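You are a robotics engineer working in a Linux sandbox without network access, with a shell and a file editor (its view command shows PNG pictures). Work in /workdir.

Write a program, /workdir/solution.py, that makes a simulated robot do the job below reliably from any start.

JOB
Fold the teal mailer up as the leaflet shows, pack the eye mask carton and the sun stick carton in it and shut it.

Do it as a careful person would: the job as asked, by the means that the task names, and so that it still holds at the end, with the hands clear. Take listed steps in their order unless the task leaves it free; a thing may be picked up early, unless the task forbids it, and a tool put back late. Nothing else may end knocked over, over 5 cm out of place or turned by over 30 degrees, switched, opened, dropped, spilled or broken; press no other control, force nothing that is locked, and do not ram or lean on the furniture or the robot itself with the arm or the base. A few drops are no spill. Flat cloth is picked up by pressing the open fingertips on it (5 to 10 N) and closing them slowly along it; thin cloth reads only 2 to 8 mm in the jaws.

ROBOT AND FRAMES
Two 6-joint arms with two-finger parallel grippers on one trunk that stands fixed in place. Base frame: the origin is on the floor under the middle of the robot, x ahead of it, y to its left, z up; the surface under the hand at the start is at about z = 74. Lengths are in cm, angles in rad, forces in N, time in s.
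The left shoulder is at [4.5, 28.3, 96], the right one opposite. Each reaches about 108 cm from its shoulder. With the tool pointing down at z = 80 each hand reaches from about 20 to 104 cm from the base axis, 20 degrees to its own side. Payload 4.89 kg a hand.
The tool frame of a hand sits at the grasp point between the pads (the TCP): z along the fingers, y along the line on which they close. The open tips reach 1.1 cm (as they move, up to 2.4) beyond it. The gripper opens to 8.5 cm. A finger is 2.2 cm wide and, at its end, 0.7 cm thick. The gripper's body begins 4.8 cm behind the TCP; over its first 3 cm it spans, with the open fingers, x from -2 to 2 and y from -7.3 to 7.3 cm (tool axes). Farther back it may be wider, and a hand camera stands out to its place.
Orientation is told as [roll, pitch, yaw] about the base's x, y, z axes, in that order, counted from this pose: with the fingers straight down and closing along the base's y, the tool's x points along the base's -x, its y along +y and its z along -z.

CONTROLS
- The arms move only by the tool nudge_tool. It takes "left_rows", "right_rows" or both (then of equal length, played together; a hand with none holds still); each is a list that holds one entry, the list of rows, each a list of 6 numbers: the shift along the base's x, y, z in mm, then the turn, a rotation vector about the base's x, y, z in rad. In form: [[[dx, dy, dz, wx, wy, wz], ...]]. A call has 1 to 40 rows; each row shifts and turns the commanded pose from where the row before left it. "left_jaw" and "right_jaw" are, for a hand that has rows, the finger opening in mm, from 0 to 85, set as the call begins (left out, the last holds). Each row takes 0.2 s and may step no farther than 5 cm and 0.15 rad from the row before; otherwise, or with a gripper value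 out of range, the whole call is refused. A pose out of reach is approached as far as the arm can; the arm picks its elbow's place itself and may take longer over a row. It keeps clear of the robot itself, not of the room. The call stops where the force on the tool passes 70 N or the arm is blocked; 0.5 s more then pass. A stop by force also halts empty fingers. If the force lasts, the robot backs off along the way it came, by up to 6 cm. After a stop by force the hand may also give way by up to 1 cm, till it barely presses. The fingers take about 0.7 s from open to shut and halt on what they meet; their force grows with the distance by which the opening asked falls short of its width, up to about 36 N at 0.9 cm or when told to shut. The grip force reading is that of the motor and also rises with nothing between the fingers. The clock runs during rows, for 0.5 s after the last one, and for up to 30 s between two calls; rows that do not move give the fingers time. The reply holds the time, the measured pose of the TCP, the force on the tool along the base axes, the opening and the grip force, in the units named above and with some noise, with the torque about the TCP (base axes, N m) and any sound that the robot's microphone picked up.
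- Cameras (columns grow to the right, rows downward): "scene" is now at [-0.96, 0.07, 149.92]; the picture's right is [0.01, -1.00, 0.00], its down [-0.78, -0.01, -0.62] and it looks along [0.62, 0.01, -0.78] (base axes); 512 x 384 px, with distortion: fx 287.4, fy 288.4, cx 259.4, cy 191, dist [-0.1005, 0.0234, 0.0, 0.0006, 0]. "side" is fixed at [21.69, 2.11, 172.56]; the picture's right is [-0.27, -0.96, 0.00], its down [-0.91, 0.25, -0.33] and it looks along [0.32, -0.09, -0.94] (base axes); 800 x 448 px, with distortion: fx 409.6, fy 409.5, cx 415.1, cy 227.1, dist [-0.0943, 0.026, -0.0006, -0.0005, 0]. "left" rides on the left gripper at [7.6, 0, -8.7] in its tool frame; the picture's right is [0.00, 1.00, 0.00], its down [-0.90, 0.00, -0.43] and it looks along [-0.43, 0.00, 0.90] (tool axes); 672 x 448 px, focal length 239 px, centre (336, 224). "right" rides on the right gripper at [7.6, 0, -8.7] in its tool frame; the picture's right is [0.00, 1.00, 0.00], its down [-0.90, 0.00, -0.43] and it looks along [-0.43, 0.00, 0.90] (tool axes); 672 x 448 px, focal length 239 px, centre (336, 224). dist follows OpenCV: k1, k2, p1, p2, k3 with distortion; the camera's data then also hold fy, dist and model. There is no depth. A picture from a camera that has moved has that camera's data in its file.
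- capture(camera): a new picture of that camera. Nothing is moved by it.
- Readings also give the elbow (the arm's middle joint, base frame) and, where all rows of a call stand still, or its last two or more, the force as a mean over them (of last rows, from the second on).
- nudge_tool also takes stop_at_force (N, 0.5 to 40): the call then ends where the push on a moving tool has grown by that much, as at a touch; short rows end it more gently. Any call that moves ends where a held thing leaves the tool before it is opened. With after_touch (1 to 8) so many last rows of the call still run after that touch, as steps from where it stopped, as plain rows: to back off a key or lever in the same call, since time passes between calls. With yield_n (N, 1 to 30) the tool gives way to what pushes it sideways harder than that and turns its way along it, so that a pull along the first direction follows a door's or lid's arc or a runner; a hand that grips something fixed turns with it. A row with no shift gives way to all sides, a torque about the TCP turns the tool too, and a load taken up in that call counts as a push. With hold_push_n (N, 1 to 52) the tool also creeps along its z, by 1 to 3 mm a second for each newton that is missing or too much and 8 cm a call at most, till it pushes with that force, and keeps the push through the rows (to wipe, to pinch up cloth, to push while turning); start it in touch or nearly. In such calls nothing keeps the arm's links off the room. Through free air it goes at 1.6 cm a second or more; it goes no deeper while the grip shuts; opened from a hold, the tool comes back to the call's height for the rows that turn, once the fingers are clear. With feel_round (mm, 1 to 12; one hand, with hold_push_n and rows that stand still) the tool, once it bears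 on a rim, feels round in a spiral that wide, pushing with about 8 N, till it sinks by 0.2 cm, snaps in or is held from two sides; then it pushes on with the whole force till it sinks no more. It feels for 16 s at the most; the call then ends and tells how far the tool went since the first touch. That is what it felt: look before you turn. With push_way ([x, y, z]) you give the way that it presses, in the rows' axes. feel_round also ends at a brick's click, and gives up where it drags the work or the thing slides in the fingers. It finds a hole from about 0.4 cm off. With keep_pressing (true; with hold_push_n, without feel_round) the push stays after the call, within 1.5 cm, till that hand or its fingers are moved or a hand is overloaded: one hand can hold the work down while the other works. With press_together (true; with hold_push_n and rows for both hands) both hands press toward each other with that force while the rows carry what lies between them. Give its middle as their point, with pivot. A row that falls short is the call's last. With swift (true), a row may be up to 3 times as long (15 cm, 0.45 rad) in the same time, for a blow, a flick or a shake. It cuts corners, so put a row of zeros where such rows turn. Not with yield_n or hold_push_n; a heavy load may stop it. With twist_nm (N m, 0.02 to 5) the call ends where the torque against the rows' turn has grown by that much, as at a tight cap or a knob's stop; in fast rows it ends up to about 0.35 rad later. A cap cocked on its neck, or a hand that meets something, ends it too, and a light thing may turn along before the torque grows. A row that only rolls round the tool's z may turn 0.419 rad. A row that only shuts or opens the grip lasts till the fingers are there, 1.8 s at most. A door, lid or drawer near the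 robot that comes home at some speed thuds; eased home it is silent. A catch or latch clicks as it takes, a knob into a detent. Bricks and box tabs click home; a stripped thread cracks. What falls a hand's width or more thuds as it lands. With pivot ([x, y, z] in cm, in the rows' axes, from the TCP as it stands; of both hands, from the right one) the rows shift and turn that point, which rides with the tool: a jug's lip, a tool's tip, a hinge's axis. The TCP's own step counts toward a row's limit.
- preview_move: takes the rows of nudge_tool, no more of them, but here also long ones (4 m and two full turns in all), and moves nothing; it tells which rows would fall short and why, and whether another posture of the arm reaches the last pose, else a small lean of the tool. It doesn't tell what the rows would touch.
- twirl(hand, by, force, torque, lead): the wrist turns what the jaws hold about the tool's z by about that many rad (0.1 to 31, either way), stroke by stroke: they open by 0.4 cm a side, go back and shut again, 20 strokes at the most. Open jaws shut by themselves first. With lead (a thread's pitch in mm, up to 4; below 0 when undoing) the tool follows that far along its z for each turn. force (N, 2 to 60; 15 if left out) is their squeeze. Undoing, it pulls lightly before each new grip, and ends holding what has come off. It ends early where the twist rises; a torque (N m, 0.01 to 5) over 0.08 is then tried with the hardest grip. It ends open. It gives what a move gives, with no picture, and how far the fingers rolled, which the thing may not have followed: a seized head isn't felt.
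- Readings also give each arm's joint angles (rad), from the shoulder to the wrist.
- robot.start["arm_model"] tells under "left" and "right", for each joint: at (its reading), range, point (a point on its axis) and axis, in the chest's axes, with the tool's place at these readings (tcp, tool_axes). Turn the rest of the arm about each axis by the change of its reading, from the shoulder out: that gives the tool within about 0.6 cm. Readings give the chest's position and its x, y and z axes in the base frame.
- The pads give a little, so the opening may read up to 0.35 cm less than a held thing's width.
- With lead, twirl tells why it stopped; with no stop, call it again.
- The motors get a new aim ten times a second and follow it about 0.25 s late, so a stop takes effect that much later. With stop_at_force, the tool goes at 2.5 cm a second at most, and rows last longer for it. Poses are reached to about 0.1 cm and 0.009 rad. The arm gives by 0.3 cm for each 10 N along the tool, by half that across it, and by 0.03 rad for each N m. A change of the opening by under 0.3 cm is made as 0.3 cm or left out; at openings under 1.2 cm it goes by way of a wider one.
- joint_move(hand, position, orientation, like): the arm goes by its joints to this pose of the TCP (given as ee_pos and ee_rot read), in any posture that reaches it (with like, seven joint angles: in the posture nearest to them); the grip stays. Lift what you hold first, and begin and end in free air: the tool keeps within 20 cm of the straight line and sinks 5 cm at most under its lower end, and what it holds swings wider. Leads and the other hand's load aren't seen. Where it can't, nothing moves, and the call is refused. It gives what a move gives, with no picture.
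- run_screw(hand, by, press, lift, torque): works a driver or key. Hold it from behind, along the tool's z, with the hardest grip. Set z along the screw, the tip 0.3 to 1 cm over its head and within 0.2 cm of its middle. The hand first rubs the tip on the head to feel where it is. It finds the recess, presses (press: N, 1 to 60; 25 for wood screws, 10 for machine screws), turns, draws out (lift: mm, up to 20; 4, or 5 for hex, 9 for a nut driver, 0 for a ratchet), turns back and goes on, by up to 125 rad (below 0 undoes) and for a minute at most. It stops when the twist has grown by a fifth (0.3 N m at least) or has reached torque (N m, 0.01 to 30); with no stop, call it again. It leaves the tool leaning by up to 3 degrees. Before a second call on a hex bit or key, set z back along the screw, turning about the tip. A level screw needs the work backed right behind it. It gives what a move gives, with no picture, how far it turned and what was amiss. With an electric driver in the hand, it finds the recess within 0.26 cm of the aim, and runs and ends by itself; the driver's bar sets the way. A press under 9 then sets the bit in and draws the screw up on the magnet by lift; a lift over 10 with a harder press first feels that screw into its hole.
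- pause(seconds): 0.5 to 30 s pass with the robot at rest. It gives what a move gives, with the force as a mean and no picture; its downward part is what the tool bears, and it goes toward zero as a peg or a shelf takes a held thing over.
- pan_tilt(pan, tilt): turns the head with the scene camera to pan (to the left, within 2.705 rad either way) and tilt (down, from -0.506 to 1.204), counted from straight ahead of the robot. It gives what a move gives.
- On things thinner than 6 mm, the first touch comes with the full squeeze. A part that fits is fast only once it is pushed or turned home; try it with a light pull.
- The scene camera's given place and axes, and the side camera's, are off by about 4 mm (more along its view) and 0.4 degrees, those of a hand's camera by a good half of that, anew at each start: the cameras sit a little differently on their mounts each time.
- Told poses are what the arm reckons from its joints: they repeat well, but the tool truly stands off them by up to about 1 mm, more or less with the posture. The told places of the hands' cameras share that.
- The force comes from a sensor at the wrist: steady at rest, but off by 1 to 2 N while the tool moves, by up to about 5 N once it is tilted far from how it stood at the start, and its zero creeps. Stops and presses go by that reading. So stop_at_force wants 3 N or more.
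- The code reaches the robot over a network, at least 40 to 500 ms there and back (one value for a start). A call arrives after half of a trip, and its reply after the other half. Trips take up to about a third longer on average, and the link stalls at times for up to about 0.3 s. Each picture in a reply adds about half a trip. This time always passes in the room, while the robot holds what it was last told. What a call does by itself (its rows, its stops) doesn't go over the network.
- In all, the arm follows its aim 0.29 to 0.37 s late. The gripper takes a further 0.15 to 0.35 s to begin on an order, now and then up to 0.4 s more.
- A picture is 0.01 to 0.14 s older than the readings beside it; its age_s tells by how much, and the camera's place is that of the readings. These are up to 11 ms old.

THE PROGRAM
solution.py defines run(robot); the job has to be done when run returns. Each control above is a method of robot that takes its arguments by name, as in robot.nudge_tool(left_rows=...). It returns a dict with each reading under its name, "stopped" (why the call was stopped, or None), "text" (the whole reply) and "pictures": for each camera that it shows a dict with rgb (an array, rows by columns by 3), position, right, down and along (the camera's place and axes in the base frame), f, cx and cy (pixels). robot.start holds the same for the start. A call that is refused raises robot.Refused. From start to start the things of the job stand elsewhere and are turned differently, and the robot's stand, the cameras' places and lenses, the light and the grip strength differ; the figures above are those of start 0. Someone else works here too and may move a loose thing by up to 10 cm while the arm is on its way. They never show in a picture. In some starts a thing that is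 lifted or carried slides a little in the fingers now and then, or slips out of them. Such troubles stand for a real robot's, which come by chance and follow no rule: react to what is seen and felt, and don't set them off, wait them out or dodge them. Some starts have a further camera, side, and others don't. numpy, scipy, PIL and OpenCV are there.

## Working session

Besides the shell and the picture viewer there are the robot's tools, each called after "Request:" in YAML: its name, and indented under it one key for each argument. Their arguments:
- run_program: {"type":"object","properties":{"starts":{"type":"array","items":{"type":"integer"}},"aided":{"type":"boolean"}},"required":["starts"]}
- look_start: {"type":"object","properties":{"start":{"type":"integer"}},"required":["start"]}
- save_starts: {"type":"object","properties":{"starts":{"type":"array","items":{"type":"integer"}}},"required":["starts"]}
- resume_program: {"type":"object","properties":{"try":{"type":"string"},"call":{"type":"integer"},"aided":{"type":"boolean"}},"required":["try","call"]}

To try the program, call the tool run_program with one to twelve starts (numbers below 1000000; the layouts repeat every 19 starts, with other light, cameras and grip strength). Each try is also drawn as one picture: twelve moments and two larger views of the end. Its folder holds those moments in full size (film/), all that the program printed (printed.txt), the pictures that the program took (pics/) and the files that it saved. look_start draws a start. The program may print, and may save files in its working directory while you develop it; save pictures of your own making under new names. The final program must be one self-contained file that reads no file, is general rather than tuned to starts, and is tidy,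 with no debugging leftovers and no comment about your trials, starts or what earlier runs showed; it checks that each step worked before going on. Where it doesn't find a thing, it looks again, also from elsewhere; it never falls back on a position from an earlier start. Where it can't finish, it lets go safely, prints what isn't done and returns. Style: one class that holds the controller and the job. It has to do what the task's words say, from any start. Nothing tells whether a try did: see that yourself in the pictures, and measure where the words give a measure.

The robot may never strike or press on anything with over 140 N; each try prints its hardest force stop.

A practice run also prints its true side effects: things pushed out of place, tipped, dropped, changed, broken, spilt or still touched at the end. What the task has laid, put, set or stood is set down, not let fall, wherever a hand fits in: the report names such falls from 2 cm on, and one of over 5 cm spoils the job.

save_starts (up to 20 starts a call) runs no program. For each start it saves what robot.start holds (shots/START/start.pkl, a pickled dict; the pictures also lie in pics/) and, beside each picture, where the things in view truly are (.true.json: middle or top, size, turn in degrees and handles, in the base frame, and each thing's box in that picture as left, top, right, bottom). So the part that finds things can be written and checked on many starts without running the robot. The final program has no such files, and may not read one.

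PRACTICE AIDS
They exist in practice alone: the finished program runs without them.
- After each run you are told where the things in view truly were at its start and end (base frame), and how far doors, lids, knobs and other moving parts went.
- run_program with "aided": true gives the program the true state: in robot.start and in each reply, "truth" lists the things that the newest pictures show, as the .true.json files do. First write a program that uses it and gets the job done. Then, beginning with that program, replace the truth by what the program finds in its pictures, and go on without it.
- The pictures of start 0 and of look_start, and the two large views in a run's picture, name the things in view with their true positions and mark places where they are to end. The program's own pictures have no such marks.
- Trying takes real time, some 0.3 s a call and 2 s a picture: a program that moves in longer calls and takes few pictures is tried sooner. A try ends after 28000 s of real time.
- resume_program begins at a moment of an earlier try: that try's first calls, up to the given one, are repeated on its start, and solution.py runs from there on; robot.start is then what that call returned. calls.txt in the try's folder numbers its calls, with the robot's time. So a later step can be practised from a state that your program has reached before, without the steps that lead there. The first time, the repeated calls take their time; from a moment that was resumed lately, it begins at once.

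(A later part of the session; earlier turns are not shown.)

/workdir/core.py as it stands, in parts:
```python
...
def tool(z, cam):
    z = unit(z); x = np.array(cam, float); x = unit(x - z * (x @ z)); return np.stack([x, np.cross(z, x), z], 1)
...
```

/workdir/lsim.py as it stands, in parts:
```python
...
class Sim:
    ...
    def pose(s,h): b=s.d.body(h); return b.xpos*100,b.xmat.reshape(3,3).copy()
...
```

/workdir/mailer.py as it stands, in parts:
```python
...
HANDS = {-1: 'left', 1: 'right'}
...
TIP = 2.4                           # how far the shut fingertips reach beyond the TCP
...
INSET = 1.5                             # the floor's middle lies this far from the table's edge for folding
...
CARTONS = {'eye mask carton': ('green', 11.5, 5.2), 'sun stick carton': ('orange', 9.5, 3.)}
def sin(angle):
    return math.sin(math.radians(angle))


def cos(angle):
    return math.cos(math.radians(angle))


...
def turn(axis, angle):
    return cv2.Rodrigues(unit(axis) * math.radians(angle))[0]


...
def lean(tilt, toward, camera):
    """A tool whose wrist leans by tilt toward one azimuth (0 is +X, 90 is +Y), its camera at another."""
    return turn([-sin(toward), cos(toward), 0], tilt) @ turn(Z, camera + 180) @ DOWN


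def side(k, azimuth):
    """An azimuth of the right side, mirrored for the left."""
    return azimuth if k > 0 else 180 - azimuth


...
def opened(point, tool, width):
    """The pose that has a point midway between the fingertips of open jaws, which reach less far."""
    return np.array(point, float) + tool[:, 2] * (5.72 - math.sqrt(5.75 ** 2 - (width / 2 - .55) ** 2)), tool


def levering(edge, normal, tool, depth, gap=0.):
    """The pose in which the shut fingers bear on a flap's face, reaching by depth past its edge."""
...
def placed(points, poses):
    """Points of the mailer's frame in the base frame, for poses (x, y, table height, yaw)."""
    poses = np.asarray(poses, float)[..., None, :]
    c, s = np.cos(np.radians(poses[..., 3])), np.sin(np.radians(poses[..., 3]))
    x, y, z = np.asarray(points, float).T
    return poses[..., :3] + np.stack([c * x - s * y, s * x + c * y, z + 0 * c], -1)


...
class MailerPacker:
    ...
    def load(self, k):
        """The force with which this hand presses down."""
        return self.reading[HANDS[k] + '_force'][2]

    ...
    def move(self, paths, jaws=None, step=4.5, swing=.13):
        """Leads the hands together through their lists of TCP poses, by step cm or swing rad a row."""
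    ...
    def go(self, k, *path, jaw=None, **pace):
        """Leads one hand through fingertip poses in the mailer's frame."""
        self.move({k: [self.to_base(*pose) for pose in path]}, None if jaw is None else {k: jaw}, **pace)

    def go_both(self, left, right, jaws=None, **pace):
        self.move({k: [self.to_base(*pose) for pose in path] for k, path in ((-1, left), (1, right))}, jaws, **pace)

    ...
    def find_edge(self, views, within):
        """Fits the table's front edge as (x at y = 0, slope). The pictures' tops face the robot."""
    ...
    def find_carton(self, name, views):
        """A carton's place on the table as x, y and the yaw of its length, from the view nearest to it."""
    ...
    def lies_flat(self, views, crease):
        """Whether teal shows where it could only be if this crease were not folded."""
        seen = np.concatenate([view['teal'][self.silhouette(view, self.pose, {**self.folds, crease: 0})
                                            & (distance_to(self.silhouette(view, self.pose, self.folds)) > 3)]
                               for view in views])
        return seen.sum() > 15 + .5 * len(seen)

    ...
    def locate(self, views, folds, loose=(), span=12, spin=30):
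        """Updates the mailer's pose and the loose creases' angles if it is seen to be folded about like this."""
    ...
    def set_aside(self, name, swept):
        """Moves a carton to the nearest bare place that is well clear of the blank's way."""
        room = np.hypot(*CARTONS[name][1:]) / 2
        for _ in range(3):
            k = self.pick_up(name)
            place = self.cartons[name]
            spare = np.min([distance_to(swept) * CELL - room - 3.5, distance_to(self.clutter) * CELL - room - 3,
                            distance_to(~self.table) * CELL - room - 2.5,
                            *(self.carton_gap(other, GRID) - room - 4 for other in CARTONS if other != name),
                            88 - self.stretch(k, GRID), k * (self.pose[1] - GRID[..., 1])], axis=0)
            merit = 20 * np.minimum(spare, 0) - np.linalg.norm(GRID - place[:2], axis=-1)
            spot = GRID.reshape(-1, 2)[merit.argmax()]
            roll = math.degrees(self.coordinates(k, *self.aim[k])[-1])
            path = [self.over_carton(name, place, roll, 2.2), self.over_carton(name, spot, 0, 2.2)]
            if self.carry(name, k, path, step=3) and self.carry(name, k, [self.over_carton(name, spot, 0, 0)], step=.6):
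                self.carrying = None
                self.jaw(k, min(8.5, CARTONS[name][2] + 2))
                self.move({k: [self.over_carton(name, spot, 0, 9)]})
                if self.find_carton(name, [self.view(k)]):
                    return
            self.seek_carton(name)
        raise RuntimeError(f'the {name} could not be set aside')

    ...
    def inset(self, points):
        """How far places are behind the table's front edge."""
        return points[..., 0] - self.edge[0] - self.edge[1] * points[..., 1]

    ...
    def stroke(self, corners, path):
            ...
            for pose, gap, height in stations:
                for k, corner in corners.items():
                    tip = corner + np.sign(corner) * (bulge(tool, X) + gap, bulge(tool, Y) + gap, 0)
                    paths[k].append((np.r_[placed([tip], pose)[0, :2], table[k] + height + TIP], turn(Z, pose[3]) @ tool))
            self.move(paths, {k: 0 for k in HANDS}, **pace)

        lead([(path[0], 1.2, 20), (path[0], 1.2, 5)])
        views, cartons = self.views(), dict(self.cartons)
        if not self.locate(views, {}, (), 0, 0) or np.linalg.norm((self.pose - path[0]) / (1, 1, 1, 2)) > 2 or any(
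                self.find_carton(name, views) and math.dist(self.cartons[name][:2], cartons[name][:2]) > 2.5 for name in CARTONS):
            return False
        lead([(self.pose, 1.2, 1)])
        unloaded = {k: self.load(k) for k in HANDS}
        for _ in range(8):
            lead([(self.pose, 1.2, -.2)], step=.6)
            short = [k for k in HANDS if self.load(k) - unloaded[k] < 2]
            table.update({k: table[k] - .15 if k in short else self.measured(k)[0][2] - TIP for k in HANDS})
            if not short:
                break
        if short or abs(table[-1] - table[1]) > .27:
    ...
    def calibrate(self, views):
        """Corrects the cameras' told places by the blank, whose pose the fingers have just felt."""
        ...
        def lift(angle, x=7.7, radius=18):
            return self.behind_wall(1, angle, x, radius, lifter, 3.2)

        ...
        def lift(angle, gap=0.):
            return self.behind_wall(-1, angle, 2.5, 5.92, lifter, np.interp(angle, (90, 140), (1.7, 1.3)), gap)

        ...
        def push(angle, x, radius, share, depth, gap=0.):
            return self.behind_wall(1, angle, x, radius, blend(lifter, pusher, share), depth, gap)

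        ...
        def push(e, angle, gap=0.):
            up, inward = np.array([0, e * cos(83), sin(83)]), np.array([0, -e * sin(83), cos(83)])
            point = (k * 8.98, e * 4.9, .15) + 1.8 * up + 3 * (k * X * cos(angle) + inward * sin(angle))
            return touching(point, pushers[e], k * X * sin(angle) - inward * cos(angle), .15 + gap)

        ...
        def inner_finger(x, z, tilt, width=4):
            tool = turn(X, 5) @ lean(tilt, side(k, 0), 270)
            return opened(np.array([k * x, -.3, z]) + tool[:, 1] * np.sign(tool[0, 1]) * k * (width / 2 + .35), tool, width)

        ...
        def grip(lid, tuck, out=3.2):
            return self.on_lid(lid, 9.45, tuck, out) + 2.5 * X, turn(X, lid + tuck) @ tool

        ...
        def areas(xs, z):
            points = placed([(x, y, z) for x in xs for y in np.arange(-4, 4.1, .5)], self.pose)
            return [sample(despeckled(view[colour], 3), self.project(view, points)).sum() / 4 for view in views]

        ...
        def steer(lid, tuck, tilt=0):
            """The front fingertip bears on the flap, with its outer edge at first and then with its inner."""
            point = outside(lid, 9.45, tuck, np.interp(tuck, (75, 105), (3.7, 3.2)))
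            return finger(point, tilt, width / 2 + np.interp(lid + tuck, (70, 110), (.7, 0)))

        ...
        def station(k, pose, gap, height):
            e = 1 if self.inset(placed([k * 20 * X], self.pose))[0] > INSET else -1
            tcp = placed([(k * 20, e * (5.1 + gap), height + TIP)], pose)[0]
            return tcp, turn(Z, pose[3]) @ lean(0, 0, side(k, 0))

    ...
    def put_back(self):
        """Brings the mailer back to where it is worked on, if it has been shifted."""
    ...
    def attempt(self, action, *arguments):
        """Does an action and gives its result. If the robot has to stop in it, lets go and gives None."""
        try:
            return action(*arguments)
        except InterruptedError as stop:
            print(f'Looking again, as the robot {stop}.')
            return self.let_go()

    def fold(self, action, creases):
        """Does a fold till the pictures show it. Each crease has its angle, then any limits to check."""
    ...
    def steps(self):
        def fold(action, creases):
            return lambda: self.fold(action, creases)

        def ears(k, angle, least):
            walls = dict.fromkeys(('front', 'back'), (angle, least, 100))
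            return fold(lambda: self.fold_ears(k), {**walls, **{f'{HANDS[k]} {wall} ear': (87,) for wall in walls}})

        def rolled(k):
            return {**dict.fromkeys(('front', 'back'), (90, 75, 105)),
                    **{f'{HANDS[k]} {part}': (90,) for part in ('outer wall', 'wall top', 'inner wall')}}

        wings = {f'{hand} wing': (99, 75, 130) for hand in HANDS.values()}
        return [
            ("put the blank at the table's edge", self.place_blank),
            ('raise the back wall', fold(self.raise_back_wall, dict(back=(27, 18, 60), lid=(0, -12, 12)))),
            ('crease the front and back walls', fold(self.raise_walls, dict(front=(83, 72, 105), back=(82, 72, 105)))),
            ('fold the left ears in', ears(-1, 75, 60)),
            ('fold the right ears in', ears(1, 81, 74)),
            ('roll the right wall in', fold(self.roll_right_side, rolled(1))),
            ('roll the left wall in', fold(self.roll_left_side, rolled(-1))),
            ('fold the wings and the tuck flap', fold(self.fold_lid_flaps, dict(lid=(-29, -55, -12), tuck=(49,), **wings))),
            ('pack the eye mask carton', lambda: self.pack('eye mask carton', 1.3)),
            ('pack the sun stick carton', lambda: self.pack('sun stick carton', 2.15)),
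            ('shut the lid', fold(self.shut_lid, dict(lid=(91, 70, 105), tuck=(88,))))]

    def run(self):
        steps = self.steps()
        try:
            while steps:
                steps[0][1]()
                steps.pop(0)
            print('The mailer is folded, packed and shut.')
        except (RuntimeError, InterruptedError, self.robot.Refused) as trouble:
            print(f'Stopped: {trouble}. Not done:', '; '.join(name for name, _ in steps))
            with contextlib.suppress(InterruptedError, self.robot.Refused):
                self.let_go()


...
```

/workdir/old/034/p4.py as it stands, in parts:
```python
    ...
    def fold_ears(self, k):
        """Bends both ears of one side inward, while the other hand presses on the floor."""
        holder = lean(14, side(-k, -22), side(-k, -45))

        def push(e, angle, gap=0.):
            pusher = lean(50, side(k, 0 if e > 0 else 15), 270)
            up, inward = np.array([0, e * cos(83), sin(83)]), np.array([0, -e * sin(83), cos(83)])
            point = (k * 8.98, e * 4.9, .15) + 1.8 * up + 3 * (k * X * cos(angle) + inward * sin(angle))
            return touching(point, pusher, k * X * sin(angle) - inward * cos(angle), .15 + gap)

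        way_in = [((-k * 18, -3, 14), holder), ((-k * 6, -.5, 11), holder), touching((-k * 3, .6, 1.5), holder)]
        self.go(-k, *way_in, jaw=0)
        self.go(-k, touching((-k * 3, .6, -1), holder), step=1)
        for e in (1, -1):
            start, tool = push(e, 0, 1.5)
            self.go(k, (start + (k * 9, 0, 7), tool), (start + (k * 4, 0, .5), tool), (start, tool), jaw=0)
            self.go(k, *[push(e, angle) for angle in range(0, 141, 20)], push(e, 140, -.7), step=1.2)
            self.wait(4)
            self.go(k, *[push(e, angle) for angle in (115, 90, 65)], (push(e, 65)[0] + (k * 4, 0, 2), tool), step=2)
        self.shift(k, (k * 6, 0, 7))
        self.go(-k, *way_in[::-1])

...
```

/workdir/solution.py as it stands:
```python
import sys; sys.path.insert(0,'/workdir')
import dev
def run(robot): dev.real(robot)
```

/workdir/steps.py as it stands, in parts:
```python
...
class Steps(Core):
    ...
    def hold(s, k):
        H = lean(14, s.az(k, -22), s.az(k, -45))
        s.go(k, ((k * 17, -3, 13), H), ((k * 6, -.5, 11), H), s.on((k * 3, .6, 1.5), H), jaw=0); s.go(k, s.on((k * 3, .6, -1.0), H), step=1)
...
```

View /workdir/v/leaf.png

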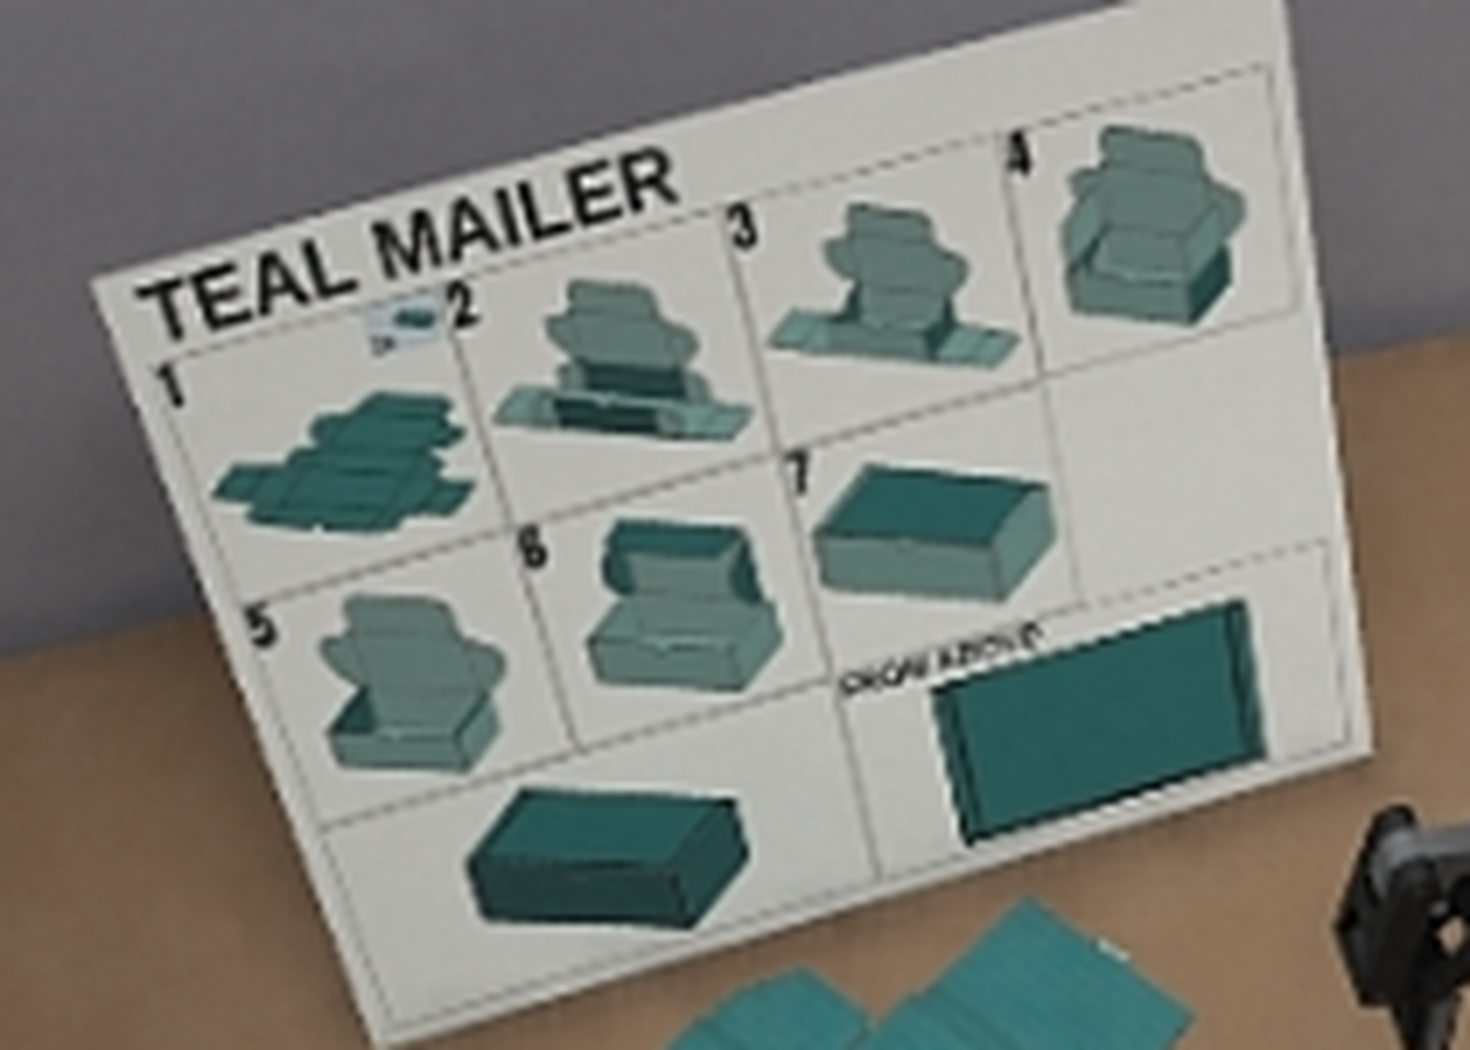

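```bash
cd /workdir; for d in runs/047_*; do echo "== $d"; grep -v "held thing left\|heard: click\|== \|locate 1\|offset\|picked\|edge True\|stroke True\|calibrate True\|packed.*True\|is folded" $d/log.txt | cut -c1-170; grep "==" $d/log.txt | sed 's/.*Fmax//' | tr '\n' '|'; echo; done; cut -c1-150 runs/047_start27/log.txt | sed -n 1,40p
```

```text
== runs/047_start27
[15 t25] aside eye mask carton [ 52.88  31.35 179.19]
 6 6| 11 3| 32 9| 2 32| 32 4| 9 11| 13 4| 5 5| 1 1| 1 2| 17 11|
== runs/047_start40
 9 8| 14 2| 29 9| 2 32| 31 2| 18 20| 15 6| 6 6| 2 1| 2 1| 18 10|
== runs/047_start50
 5 5| 10 3| 27 8| 3 29| 26 3| 10 18| 12 6| 5 5| 1 1| 1 1| 16 8|
== runs/047_start55
[15 t26] aside eye mask carton [70.4  30.98  0.09]
[214 t526] packed eye mask carton False [58.4 18.3 74.9]
[244 t586] packed sun stick carton False [ 73.2 -31.8  74.9]
 4 5| 12 6| 27 9| 3 28| 27 4| 13 11| 12 8| 5 6| 2 1| 2 1| 15 9|
== runs/047_start56
[15 t24] aside eye mask carton [ 65.32  30.29 179.91]
 5 5| 11 3| 29 8| 3 29| 30 4| 14 12| 13 7| 6 6| 1 1| 1 2| 18 9|
== runs/047_start57
[15 t25] aside eye mask carton [ 48.46  31.87 179.39]
 7 7| 11 6| 27 10| 5 31| 32 5| 12 10| 12 8| 7 6| 2 1| 1 1| 15 9|
== runs/047_start58
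 7 4| 16 3| 31 8| 7 29| 33 3| 11 12| 13 6| 7 5| 1 1| 1 2| 22 11|
== runs/047_start59
 6 5| 14 6| 29 9| 2 32| 31 7| 16 11| 16 6| 7 8| 3 1| 1 1| 18 10|
== runs/047_start60
 7 7| 14 3| 32 9| 4 31| 35 2| 9 13| 12 8| 5 6| 3 1| 1 1| 23 9|
== runs/047_start61
 6 8| 12 3| 30 9| 3 29| 30 3| 14 10| 13 5| 5 6| 1 1| 1 1| 21 9|
== runs/047_start62
[15 t22] aside sun stick carton [ 63.94 -30.04 179.99]
 6 4| 10 3| 27 10| 3 28| 28 3| 21 14| 18 6| 5 5| 1 1| 1 2| 17 9|
== runs/047_start63
[15 t30] aside eye mask carton [ 65.46  29.92 179.75]
 7 5| 14 2| 30 9| 5 30| 30 3| 9 17| 19 7| 5 5| 3 1| 1 1| 18 11|
[4 t4] edge True 43.20 -0.15
[4 t4] locate 1 mis 0.00 (63.8 -6.4 74.00 -196.0) err 0.28 -0.17 -0.0 
[10 t17] offset eye mask carton 0.25 [ 0.56 -0.02  2.01]
[10 t17] picked eye mask carton -1 [52.79 22.05 23.57] w 5.15
[15 t25] aside eye mask carton [ 52.88  31.35 179.19]
[18 t28] locate 1 mis 0.00 (63.7 -6.4 74.00 -196.0) err 0.22 -0.24 0.0 
[23 t38] stroke True [  63.78   -6.37   74.   -196.01] -> [  61.82   -5.26   74.   -175.19]
[27 t42] locate 1 mis 0.00 (62.1 -5.3 74.01 -175.5) err 0.24 -0.12 0.5 
[30 t48] locate 1 mis 0.03 (61.8 -5.5 74.01 -175.6) err -0.05 -0.26 0.4 
[35 t64] stroke True [  62.14   -5.32   74.01 -175.51] -> [ 51.7    0.    74.01 -89.85]
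[39 t68] locate 1 mis 0.00 (52.2 -0.1 74.02 -90.7) err 0.20 -0.14 0.3 
[42 t71] locate 1 mis 0.02 (52.2 -0.1 74.02 -90.7) err 0.22 -0.13 0.3 
[47 t81] stroke True [ 52.2   -0.14  74.02 -90.68] -> [ 44.7   -0.14  74.02 -89.85]
[51 t85] calibrate True [-0.11  0.25  0.  ] [-0.24 -0.04  0.  ] pose [ 44.8   -0.12  74.   -89.55] [-0.   -0.02  0.    0.45]
[51 t85] edge True 42.87 -0.14
[51 t85] == 0 put the blank at the table's edge Fmax 6 6
   call 59 STOP stopped in row 1 (left hand): the held thing left the tool; the commanded pose is now the measured one
[64 t115] locate 1 mis 0.05 (44.7 0.0 74.00 -89.6) err 0.00 0.13 0.4 B=33/32 lid=1/1
[64 t115] == 1 raise the back wall Fmax 11 3
   call 77 STOP stopped in row 3 (left hand): the held thing left the tool; the commanded pose is now the measured one
[82 t174] locate 1 mis 0.00 (44.9 -0.0 74.00 -88.8) err -0.01 0.09 0.2 B=81/81 F=83/81
[82 t174] == 2 crease the front and back walls Fmax 32 9
[98 t216] locate 1 mis 0.01 (45.0 0.0 74.00 -88.8) err -0.04 0.13 0.2 B=75/74 F=76/73
[98 t216] == 3 fold the left ears in Fmax 2 32
[118 t269] locate 1 mis 0.01 (45.0 0.1 74.00 -88.8) err -0.01 0.20 0.2 B=81/81 F=85/82
[118 t269] == 4 fold the right ears in Fmax 32 4
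   call 138 heard: click
[149 t328] locate 1 mis 0.00 (44.7 -0.1 74.00 -91.0) err 0.20 -0.19 1.0 B=89/88 F=90/89
[149 t328] == 5 roll the right wall in Fmax 9 11
   call 165 heard: click
[178 t386] locate 1 mis 0.00 (52.5 0.1 74.00 -89.1) err 0.13 -0.02 0.9 B=90/89 F=92/89
[178 t386] == 6 roll the left wall in Fmax 13 4
[214 t490] locate 1 mis 0.06 (52.6 -0.2 74.00 -88.5) err 0.17 -0.10 0.5 lid=-30/-28 Lw=98/98 Rw=101/97
[214 t490] == 7 fold the wings and the tuck flap Fmax 5 5
[222 t501] offset eye mask carton 0.25 [ 0.5  -0.02  1.94]
[222 t501] picked eye mask carton -1 [ 58.06  31.85 179.77] w 5.15
[224 t508] offset eye mask carton 0.0 [ 0.52 -0.09  2.  ]
[231 t521] locate 1 mis 0.07 (53.0 -0.3 74.00 -87.5) err 0.23 -0.10 0.5 lid=-30/-28
[231 t521] packed eye mask carton True [52.7  0.2 75.2]
[231 t521] == 8 pack the eye mask carton Fmax 1 1
```

```bash
cd /workdir; sed -n '/== 7/,$p' runs/047_start55/log.txt | cut -c1-170; awk '$1>=203 && $1<=262' runs/047_start55/trace.txt | cut -c1-110; python - <<'E'
import pickle,glob,numpy as np
for f in sorted(glob.glob('runs/047_start27/look*.pkl')):
    d=pickle.load(open(f,'rb')); print(f[-10:],d['call'],np.round(d['T']['eye mask carton']['centre'],1),np.round(d['T']['sun stick carton']['centre'],1))
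E
```

```text
[203 t503] == 7 fold the wings and the tuck flap Fmax 5 6
[209 t514] offset eye mask carton 0.25 [ 0.32 -0.04  1.9 ]
[209 t514] picked eye mask carton -1 [ 70.44  31.16 179.52] w 5.12
   call 210 STOP stopped in row 24 (left hand): the held thing left the tool; the commanded pose is now the measured one
[214 t526] locate 1 mis 0.04 (61.9 -0.1 73.98 -89.4) err 0.17 -0.14 0.6 lid=-27/-28
[214 t526] packed eye mask carton False [58.4 18.3 74.9]
[224 t544] offset eye mask carton 0.0 [0.26 0.06 1.94]
[224 t544] picked eye mask carton -1 [58.39 18.06 91.16] w 5.12
[226 t548] offset eye mask carton 0.0 [ 0.36 -0.    1.86]
[233 t563] locate 1 mis 0.05 (62.4 -0.3 73.98 -87.8) err 0.17 -0.06 0.2 lid=-27/-28
[233 t563] packed eye mask carton True [62.   0.1 75.2]
[233 t563] == 8 pack the eye mask carton Fmax 2 1
[239 t577] offset sun stick carton 0.25 [ 0.31 -0.01  2.22]
[239 t577] picked sun stick carton 1 [ 72.99 -31.53 132.77] w 2.96
   call 240 STOP stopped in row 8 (right hand): the held thing left the tool; the commanded pose is now the measured one
[244 t586] locate 1 mis 0.05 (62.3 -0.3 73.98 -88.0) err 0.14 -0.06 -0.0 lid=-27/-28
[244 t586] packed sun stick carton False [ 73.2 -31.8  74.9]
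[254 t605] offset sun stick carton 0.5 [ 0.29 -0.02  2.32]
[254 t605] picked sun stick carton 1 [ 72.99 -31.51 110.76] w 2.96
[256 t611] offset sun stick carton 0.5 [0.36 0.01 2.3 ]
[263 t625] locate 1 mis 0.05 (62.3 -0.2 73.98 -88.1) err 0.13 -0.04 -0.1 lid=-27/-28
[263 t625] packed sun stick carton True [62.  -0.1 77. ]
[263 t625] == 9 pack the sun stick carton Fmax 2 1
[281 t675] locate 1 mis 0.00 (61.9 -0.3 73.98 -89.6) err -0.00 -0.11 0.4 lid=91/92
[281 t675] == 10 shut the lid Fmax 15 9
The mailer is folded, packed and shut.
204 t508 L498 l(-31.3 8.7 6.5)F(-0 -0 -0)w8.5 | box -0.1 -0.1 -1 t0 
206 t510 L507 l(-31.1 9.0 1.1)F(0 -0 -0)w8.5 | box -0.1 -0.1 -1 t0 
207 t511 L509 l(-31.2 9.0 0.4)F(1 -1 -0)w8.5 | box -0.1 -0.1 -1 t0 
208 t514 L510 l(-31.1 9.0 0.4)F(1 -1 0)w5.1 | box -0.1 -0.1 -1 t0 
210 t520 L974 l(-14.1 -3.3 7.6)F(1 -1 -1)w4.8 | box -0.1 -0.1 -1 t0  STOP
211 t524 L452 l(-17.0 3.7 27.6)F(0 -0 -1)w0.0 r(17.1 7.3 27.7)F(-0 -0 -0)w0.0 | box -0.1 -0.1 -1 t0 
212 t526 L269 | box -0.1 -0.1 -1 t0 
215 t530 L448 l(-24.2 -3.6 41.6)F(-0 -0 -1)w0.0 r(23.8 -4.1 41.6)F(-0 0 -0)w0.0 | box -0.1 -0.2 -1 t0 
216 t531 L269 | box -0.1 -0.2 -1 t0 
219 t538 L498 l(-18.6 -3.3 6.4)F(1 -0 -1)w8.5 | box -0.1 -0.2 -1 t0 
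221 t540 L507 l(-18.2 -3.2 1.2)F(0 -0 -0)w8.5 | box -0.1 -0.2 -1 t0 
222 t541 L509 l(-18.2 -3.2 0.5)F(1 -0 -1)w8.5 | box -0.1 -0.2 -1 t0 
223 t544 L510 l(-18.2 -3.2 0.5)F(1 -1 -1)w5.1 | box -0.1 -0.2 -1 t0 
225 t548 L974 l(0.0 -0.3 7.6)F(1 -0 -1)w5.1 | box -0.1 -0.2 -1 t0 
227 t552 L977 l(-0.0 -0.2 1.7)F(1 -1 -1)w5.1 | box -0.1 -0.2 -1 t2 
228 t554 L979 l(-0.0 -0.2 1.8)F(0 -1 -0)w5.6 | box 0.1 0.3 1 t0 
229 t558 L980 l(-16.9 -3.2 7.7)F(1 -1 0)w5.6 | box 0.1 0.3 1 t0 
230 t562 L452 l(-16.9 3.8 27.7)F(0 -1 -1)w0.0 r(17.1 7.4 27.6)F(0 0 0)w0.0 | box 0.1 0.3 1 t0 
231 t563 L269 | box 0.1 0.3 1 t0 
234 t570 L498 r(32.3 10.3 6.8)F(-1 -0 1)w6.5 | box -0.1 -0.2 -0 t0 
236 t573 L507 r(31.6 9.5 1.4)F(-0 -0 0)w6.5 | box -0.1 -0.2 -0 t0 
237 t574 L509 r(31.6 9.5 0.7)F(-1 0 1)w6.5 | box -0.1 -0.2 -0 t0 
238 t577 L510 r(31.6 9.5 0.7)F(-0 0 1)w3.0 | box -0.1 -0.2 -0 t0 
240 t580 L974 r(30.4 8.4 2.9)F(0 0 0)w2.5 | box -0.1 -0.2 -0 t0  STOP
241 t584 L452 l(-16.9 4.2 27.6)F(1 -1 -1)w0.0 r(17.3 6.8 27.6)F(0 0 0)w0.0 | box -0.1 -0.2 -0 t0 
242 t586 L269 | box -0.1 -0.2 -0 t0 
245 t590 L448 l(-24.3 -3.5 41.6)F(1 -0 -1)w0.0 r(23.6 -5.1 41.5)F(-1 0 -0)w0.0 | box -0.1 -0.1 0 t0 
246 t591 L269 | box -0.1 -0.1 0 t0 
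249 t598 L498 r(32.1 10.3 6.9)F(-0 0 0)w6.5 | box -0.1 -0.1 0 t0 
251 t601 L507 r(31.6 9.6 1.5)F(-0 0 0)w6.5 | box -0.1 -0.1 0 t0 
252 t602 L509 r(31.6 9.5 0.8)F(-0 0 1)w6.5 | box -0.1 -0.1 0 t0 
253 t605 L510 r(31.6 9.6 0.8)F(-0 0 1)w3.0 | box -0.1 -0.1 0 t0 
255 t611 L974 r(-0.0 -0.3 8.0)F(-1 -1 -0)w3.0 | box -0.1 -0.1 0 t0 
257 t614 L977 r(-0.5 -0.3 3.0)F(-0 0 0)w3.0 | box -0.1 -0.1 0 t0 
258 t616 L979 r(-0.5 -0.3 3.0)F(-1 -0 1)w3.3 | box -0.1 -0.1 0 t0 
259 t619 L980 r(17.0 -3.3 8.1)F(-1 -0 -0)w3.3 | box -0.1 -0.1 0 t0 
260 t624 L452 l(-17.0 4.2 27.5)F(0 -1 -1)w0.0 r(17.2 6.9 27.7)F(-0 0 0)w0.0 | box -0.1 -0.1 0 t0 
261 t625 L269 | box -0.1 -0.1 0 t0 
look01.pkl 4 [52.2 21.9 74.9] [ 75.3 -36.8  74.9]
look02.pkl 18 [52.4 31.5 74.9] [ 75.3 -36.8  74.9]
look03.pkl 27 [52.4 31.5 74.9] [ 75.3 -36.8  74.9]
look04.pkl 30 [52.4 31.5 74.9] [ 75.3 -36.8  74.9]
look05.pkl 39 [52.4 31.5 74.9] [ 75.3 -36.8  74.9]
look06.pkl 42 [52.4 31.5 74.9] [ 75.3 -36.8  74.9]
look07.pkl 64 [52.4 31.5 74.9] [ 75.3 -36.8  74.9]
look08.pkl 82 [52.4 31.5 74.9] [ 75.3 -36.8  74.9]
look09.pkl 98 [52.4 31.5 74.9] [ 75.3 -36.8  74.9]
look10.pkl 118 [52.4 31.5 74.9] [ 75.3 -36.8  74.9]
look11.pkl 149 [52.4 31.5 74.9] [ 75.3 -36.8  74.9]
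look12.pkl 178 [52.4 31.5 74.9] [ 75.3 -36.8  74.9]
look13.pkl 214 [52.4 31.5 74.9] [ 75.3 -36.8  74.9]
look14.pkl 231 [52.7  0.2 75.2] [ 75.3 -36.8  74.9]
look15.pkl 248 [52.7  0.2 75.2] [52.8 -0.1 77. ]
look16.pkl 266 [52.4  0.2 75.2] [52.5 -0.2 77. ]
```

```bash
cd /workdir; for f in runs/*/log.txt; do awk -v f=$f '/picked/{p=$0; c=1; next} c&&/STOP/{print f, "|", substr(p,1,60), "|", substr($0,1,60)} /locate|aside/{c=0}' $f; done; grep -l picked runs/*/log.txt | wc -l; grep -h picked runs/*/log.txt | wc -l; grep -h "offset" runs/*/log.txt | awk '{v=$6; if (v>1||v<-1) print}' | head
```

```text
runs/029_start9/log.txt | [179 t457] picked sun stick carton 1 [ 81.63 -34.11  25.33]  |    call 180 STOP stopped in row 12 (right hand): the held th
runs/034_start36/log.txt | [200 t442] picked sun stick carton 1 [ 73.48 -31.18 132.74]  |    call 201 STOP stopped in row 15 (right hand): the held th
runs/038_start32/log.txt | [202 t414] picked eye mask carton -1 [ 48.06  28.66 179.81]  |    call 203 STOP stopped in row 3 (left hand): the held thin
runs/038_start35/log.txt | [8 t17] picked eye mask carton -1 [71.48 14.32 72.99] w 5.14 |    call 9 STOP stopped in row 13 (left hand): the held thing
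runs/044_start27/log.txt | [10 t17] picked eye mask carton -1 [52.74 22.05 23.67] w 5.1 |    call 11 STOP stopped in row 5 (left hand): the held thing
runs/047_start55/log.txt | [209 t514] picked eye mask carton -1 [ 70.44  31.16 179.52]  |    call 210 STOP stopped in row 24 (left hand): the held thi
runs/047_start55/log.txt | [239 t577] picked sun stick carton 1 [ 72.99 -31.53 132.77]  |    call 240 STOP stopped in row 8 (right hand): the held thi
58
138
[22 t34] offset eye mask carton 0.0 [ 0.32 -0.06  1.99]
[216 t448] offset eye mask carton 0.25 [ 0.58 -0.    1.99]
[218 t455] offset eye mask carton 0.75 [0.59 0.04 2.  ]
[231 t473] offset sun stick carton 0.75 [0.66 0.01 2.27]
[233 t479] offset sun stick carton 0.25 [0.63 0.06 2.24]
[10 t15] offset sun stick carton 0.25 [0.01 0.04 2.34]
[205 t439] offset eye mask carton 0.25 [0.33 0.01 1.93]
[207 t446] offset eye mask carton 0.75 [0.39 0.1  1.89]
[220 t467] offset sun stick carton 0.5 [0.57 0.03 2.3 ]
[222 t474] offset sun stick carton 1.0 [ 0.57 -0.15  2.35]
```

```bash
cd /workdir; wc -l mailer.py; awk 'length>120{print FILENAME":"FNR": "length": "$0}' p1.py p2.py p3.py p4.py; python -m pyflakes mailer.py 2>&1 | head
```

```text
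1143 mailer.py
p2.py:18: 122:                     centre=np.array([picture['cx'], picture['cy']]), teal=teal, hidden=hidden, black=~teal & (light < 34),
p2.py:97: 124:         top = [(x, y, 1.4) for x in np.linspace(-length / 2, length / 2, 45) for y in np.linspace(-width / 4, width / 4, 7)]
p3.py:139: 126:             bends = [first + (last - first) * share + (*offset, 0, 0) for share, offset in zip(shares, (plan[3:5], plan[5:]))]
p3.py:177: 122:                     paths[k].append((np.r_[placed([tip], pose)[0, :2], table[k] + height + TIP], turn(Z, pose[3]) @ tool))
p3.py:183: 130:                 self.find_carton(name, views) and math.dist(self.cartons[name][:2], cartons[name][:2]) > 2.5 for name in CARTONS):
p3.py:231: 123:             if lined_up and self.calibrate(views) and self.find_edge(views, 2) and abs(self.inset(self.pose) - INSET) < .8:
p4.py:57: 125:         self.go_both([((-14, 1.6, 9), holder), opened((-16.5, 1.6, 5), holder, 4.6), opened((-16.5, 1.6, 1.5), holder, 4.6)],
p4.py:64: 121:         self.go(1, push(130, 3, 10, .8, 1), push(115, 6, 15, .5, 2), *map(lift, (100, 85, 72)), lift(72, 19, 20), step=3)
p4.py:76: 128:         holder, pushers = lean(14, side(-k, -22), side(-k, -45)), {1: lean(50, side(k, 0), 270), -1: lean(50, side(k, 15), 270)}
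p4.py:154: 130:             return levering(edge, np.array([k * sin(angle), 0, -cos(angle)]), lifter, np.interp(angle, (0, 30), (1.05, 2.3)), gap)
p4.py:158: 124:             return opened(np.array([k * x, -.3, z]) + tool[:, 1] * np.sign(tool[0, 1]) * k * (width / 2 + .35), tool, width)
p4.py:161: 131:             return inner_finger(9.32 + 10.3 * cos(angle) + off * sin(angle), .15 + 10.3 * sin(angle) - off * cos(angle), 32, width)
p4.py:168: 136:         self.go(k, inner_finger(8.4, 9.8, 32), inner_finger(7.1, 8.8, 32), inner_finger(6.4, 7.6, 30), inner_finger(5.9, 6, 16), step=1)
p4.py:234: 127:         self.go(1, *[grip(-7 * i, 10.8 * i) for i in range(1, 11)], *[grip(-70 + 8.25 * i, 108 - 12 * i) for i in range(1, 5)])
p4.py:256: 124:         return max(areas(np.arange(-7, 7.1, .5), 3)) > .25 * length * width and min(areas((-9.2, -8.7, 8.7, 9.2), 6.2)) < .6
p4.py:301: 126:         self.go(1, steer(39, 84), steer(43, 98), steer(45, 111, 2), steer(48, 119, 4), steer(55, 120, 10), steer(61, 119, 16),
p4.py:328: 127:             self.move({k: [(tcp - 8 * tool[:, 2] + 2 * Z, tool), (np.r_[tcp[:2] - 8 * tool[:2, 2], self.pose[2] + 32], tool)]})
p4.py:338: 126:         self.move({k: [station(k, self.pose, 1, -.1), *(station(k, pose, 0, -.1) for pose in np.linspace(self.pose, goal, 8)),
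p4.py:379: 132:             if expected.keys() <= self.folds.keys() and all(low < self.folds[name] < high for name, (low, high) in limits.items()) \
p4.py:380: 130:                     and not any(self.lies_flat(views, name) for name in expected if name.endswith(('ear', 'outer wall', 'tuck'))):
p4.py:418: 124:             ('fold the wings and the tuck flap', fold(self.fold_lid_flaps, dict(lid=(-29, -55, -12), tuck=(49,), **wings))),
python3.13: No module named pyflakes
```

```bash
cd /workdir; python - <<'E'
def rep(fn,pairs):
    s=open(fn).read()
    for a,b in pairs:
        assert s.count(a)==1,(fn,a)
        s=s.replace(a,b)
    open(fn,'w').write(s)
rep('p2.py',[
("""                    centre=np.array([picture['cx'], picture['cy']]), teal=teal, hidden=hidden, black=~teal & (light < 34),
""","""                    centre=np.array([picture['cx'], picture['cy']]),
                    teal=teal, hidden=hidden, black=~teal & (light < 34),
"""),
("""        top = [(x, y, 1.4) for x in np.linspace(-length / 2, length / 2, 45) for y in np.linspace(-width / 4, width / 4, 7)]
""","""        top = [(x * length, y * width, 1.4) for x in np.linspace(-.5, .5, 45) for y in np.linspace(-.25, .25, 7)]
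""")])
rep('p3.py',[
("""            bends = [first + (last - first) * share + (*offset, 0, 0) for share, offset in zip(shares, (plan[3:5], plan[5:]))]
""","""            bends = [first + (last - first) * share + (*offset, 0, 0)
                     for share, offset in zip(shares, (plan[3:5], plan[5:]))]
"""),
("""                    paths[k].append((np.r_[placed([tip], pose)[0, :2], table[k] + height + TIP], turn(Z, pose[3]) @ tool))
""","""                    tcp = np.r_[placed([tip], pose)[0, :2], table[k] + height + TIP]
                    paths[k].append((tcp, turn(Z, pose[3]) @ tool))
"""),
("""        if not self.locate(views, {}, (), 0, 0) or np.linalg.norm((self.pose - path[0]) / (1, 1, 1, 2)) > 2 or any(
                self.find_carton(name, views) and math.dist(self.cartons[name][:2], cartons[name][:2]) > 2.5 for name in CARTONS):
            return False
""","""        if not self.locate(views, {}, (), 0, 0) or np.linalg.norm((self.pose - path[0]) / (1, 1, 1, 2)) > 2:
            return False
        for name in CARTONS:
            if self.find_carton(name, views) and math.dist(self.cartons[name][:2], cartons[name][:2]) > 2.5:
                return False
"""),
("""            if lined_up and self.calibrate(views) and self.find_edge(views, 2) and abs(self.inset(self.pose) - INSET) < .8:
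""","""            if lined_up and self.calibrate(views) and self.find_edge(views, 2) \\
                    and abs(self.inset(self.pose) - INSET) < .8:
""")])
rep('p4.py',[
("""        self.go_both([((-14, 1.6, 9), holder), opened((-16.5, 1.6, 5), holder, 4.6), opened((-16.5, 1.6, 1.5), holder, 4.6)],
                     [((24, 5, 18), lean(10, 0, 250)), lift(low, 17, 20)], {-1: 4.6, 1: 0})
        self.go(-1, opened((-16.5, 1.6, -.35), holder, 4.6), step=.6)
""","""        def hold(height):
            return opened((-16.5, 1.6, height), holder, 4.6)

        self.go_both([((-14, 1.6, 9), holder), hold(5), hold(1.5)],
                     [((24, 5, 18), lean(10, 0, 250)), lift(low, 17, 20)], {-1: 4.6, 1: 0})
        self.go(-1, hold(-.35), step=.6)
"""),
("""        self.go(1, push(130, 3, 10, .8, 1), push(115, 6, 15, .5, 2), *map(lift, (100, 85, 72)), lift(72, 19, 20), step=3)
""","""        self.go(1, push(130, 3, 10, .8, 1), push(115, 6, 15, .5, 2), *map(lift, (100, 85, 72)),
                lift(72, 19, 20), step=3)
"""),
("""        holder, pushers = lean(14, side(-k, -22), side(-k, -45)), {1: lean(50, side(k, 0), 270), -1: lean(50, side(k, 15), 270)}
""","""        holder = lean(14, side(-k, -22), side(-k, -45))
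        pushers = {1: lean(50, side(k, 0), 270), -1: lean(50, side(k, 15), 270)}
"""),
("""            return levering(edge, np.array([k * sin(angle), 0, -cos(angle)]), lifter, np.interp(angle, (0, 30), (1.05, 2.3)), gap)
""","""            normal = np.array([k * sin(angle), 0, -cos(angle)])
            return levering(edge, normal, lifter, np.interp(angle, (0, 30), (1.05, 2.3)), gap)
"""),
("""            return opened(np.array([k * x, -.3, z]) + tool[:, 1] * np.sign(tool[0, 1]) * k * (width / 2 + .35), tool, width)
""","""            outward = tool[:, 1] * np.sign(tool[0, 1]) * k
            return opened((k * x, -.3, z) + outward * (width / 2 + .35), tool, width)
"""),
("""            return inner_finger(9.32 + 10.3 * cos(angle) + off * sin(angle), .15 + 10.3 * sin(angle) - off * cos(angle), 32, width)
""","""            x, z = 9.32 + 10.3 * cos(angle) + off * sin(angle), .15 + 10.3 * sin(angle) - off * cos(angle)
            return inner_finger(x, z, 32, width)
"""),
("""        self.go(k, inner_finger(8.4, 9.8, 32), inner_finger(7.1, 8.8, 32), inner_finger(6.4, 7.6, 30), inner_finger(5.9, 6, 16), step=1)
""","""        self.go(k, inner_finger(8.4, 9.8, 32), inner_finger(7.1, 8.8, 32), inner_finger(6.4, 7.6, 30),
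                inner_finger(5.9, 6, 16), step=1)
"""),
("""        self.go(1, *[grip(-7 * i, 10.8 * i) for i in range(1, 11)], *[grip(-70 + 8.25 * i, 108 - 12 * i) for i in range(1, 5)])
""","""        self.go(1, *[grip(-7 * i, 10.8 * i) for i in range(1, 11)],
                *[grip(-70 + 8.25 * i, 108 - 12 * i) for i in range(1, 5)])
"""),
("""        return max(areas(np.arange(-7, 7.1, .5), 3)) > .25 * length * width and min(areas((-9.2, -8.7, 8.7, 9.2), 6.2)) < .6
""","""        inside, on_walls = areas(np.arange(-7, 7.1, .5), 3), areas((-9.2, -8.7, 8.7, 9.2), 6.2)
        return max(inside) > .25 * length * width and min(on_walls) < .6
"""),
("""        self.go(1, steer(39, 84), steer(43, 98), steer(45, 111, 2), steer(48, 119, 4), steer(55, 120, 10), steer(61, 119, 16),
                steer(66, 113, 22),""","""        self.go(1, steer(39, 84), steer(43, 98), steer(45, 111, 2), steer(48, 119, 4), steer(55, 120, 10),
                steer(61, 119, 16), steer(66, 113, 22),"""),
("""            self.move({k: [(tcp - 8 * tool[:, 2] + 2 * Z, tool), (np.r_[tcp[:2] - 8 * tool[:2, 2], self.pose[2] + 32], tool)]})
""","""            clear = tcp - 8 * tool[:, 2] + 2 * Z
            self.move({k: [(clear, tool), (np.r_[clear[:2], self.pose[2] + 32], tool)]})
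"""),
("""        self.move({k: [station(k, self.pose, 1, -.1), *(station(k, pose, 0, -.1) for pose in np.linspace(self.pose, goal, 8)),
                       station(k, goal, 1, 3)] for k in HANDS}, step=1)
""","""        way = [(self.pose, 1, -.1), *((pose, 0, -.1) for pose in np.linspace(self.pose, goal, 8)), (goal, 1, 3)]
        self.move({k: [station(k, *place) for place in way] for k in HANDS}, step=1)
"""),
("""            if expected.keys() <= self.folds.keys() and all(low < self.folds[name] < high for name, (low, high) in limits.items()) \\
                    and not any(self.lies_flat(views, name) for name in expected if name.endswith(('ear', 'outer wall', 'tuck'))):
                return
""","""            if expected.keys() <= self.folds.keys() \\
                    and all(low < self.folds[name] < high for name, (low, high) in limits.items()) \\
                    and not any(self.lies_flat(views, name) for name in flaps):
                return
"""),
("""        for _ in range(3):
            self.put_back()
            self.attempt(action)
""","""        flaps = [name for name in creases if name.endswith(('ear', 'outer wall', 'tuck'))]
        for _ in range(3):
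            self.put_back()
            self.attempt(action)
"""),
("""        wings = {f'{hand} wing': (99, 75, 130) for hand in HANDS.values()}
""","""        lid_flaps = dict(lid=(-29, -55, -12), tuck=(49,), **{f'{hand} wing': (99, 75, 130) for hand in HANDS.values()})
"""),
("""fold(self.fold_lid_flaps, dict(lid=(-29, -55, -12), tuck=(49,), **wings))),""","""fold(self.fold_lid_flaps, lid_flaps)),"""),
("""        except (RuntimeError, InterruptedError, self.robot.Refused) as trouble:""","""        except (RuntimeError, ValueError, InterruptedError, self.robot.Refused) as trouble:"""),
])
E
sh mk.sh; awk 'length>120{print FILENAME":"FNR": "length": "$0}' mailer.py; (python lrun.py 14 2>&1 | cut -c1-150 | tail -4) & (python lrun.py 0 2>&1 | cut -c1-150 | tail -4); wait
```

```text
[236 t413] == 10 shut the lid Fmax 22 16
##  F=85 tuck=87 lid=92 B=91 |  | 
The mailer is folded, packed and shut.
real 156 s
[260 t443] == 10 shut the lid Fmax 21 16
##  F=85 tuck=87 lid=92 B=91 |  | 
The mailer is folded, packed and shut.
real 173 s
```

```bash
cd /workdir; cp mailer.py solution.py; mkdir -p old/048; cp p?.py mailer.py old/048/
```

```text
(no output)
```

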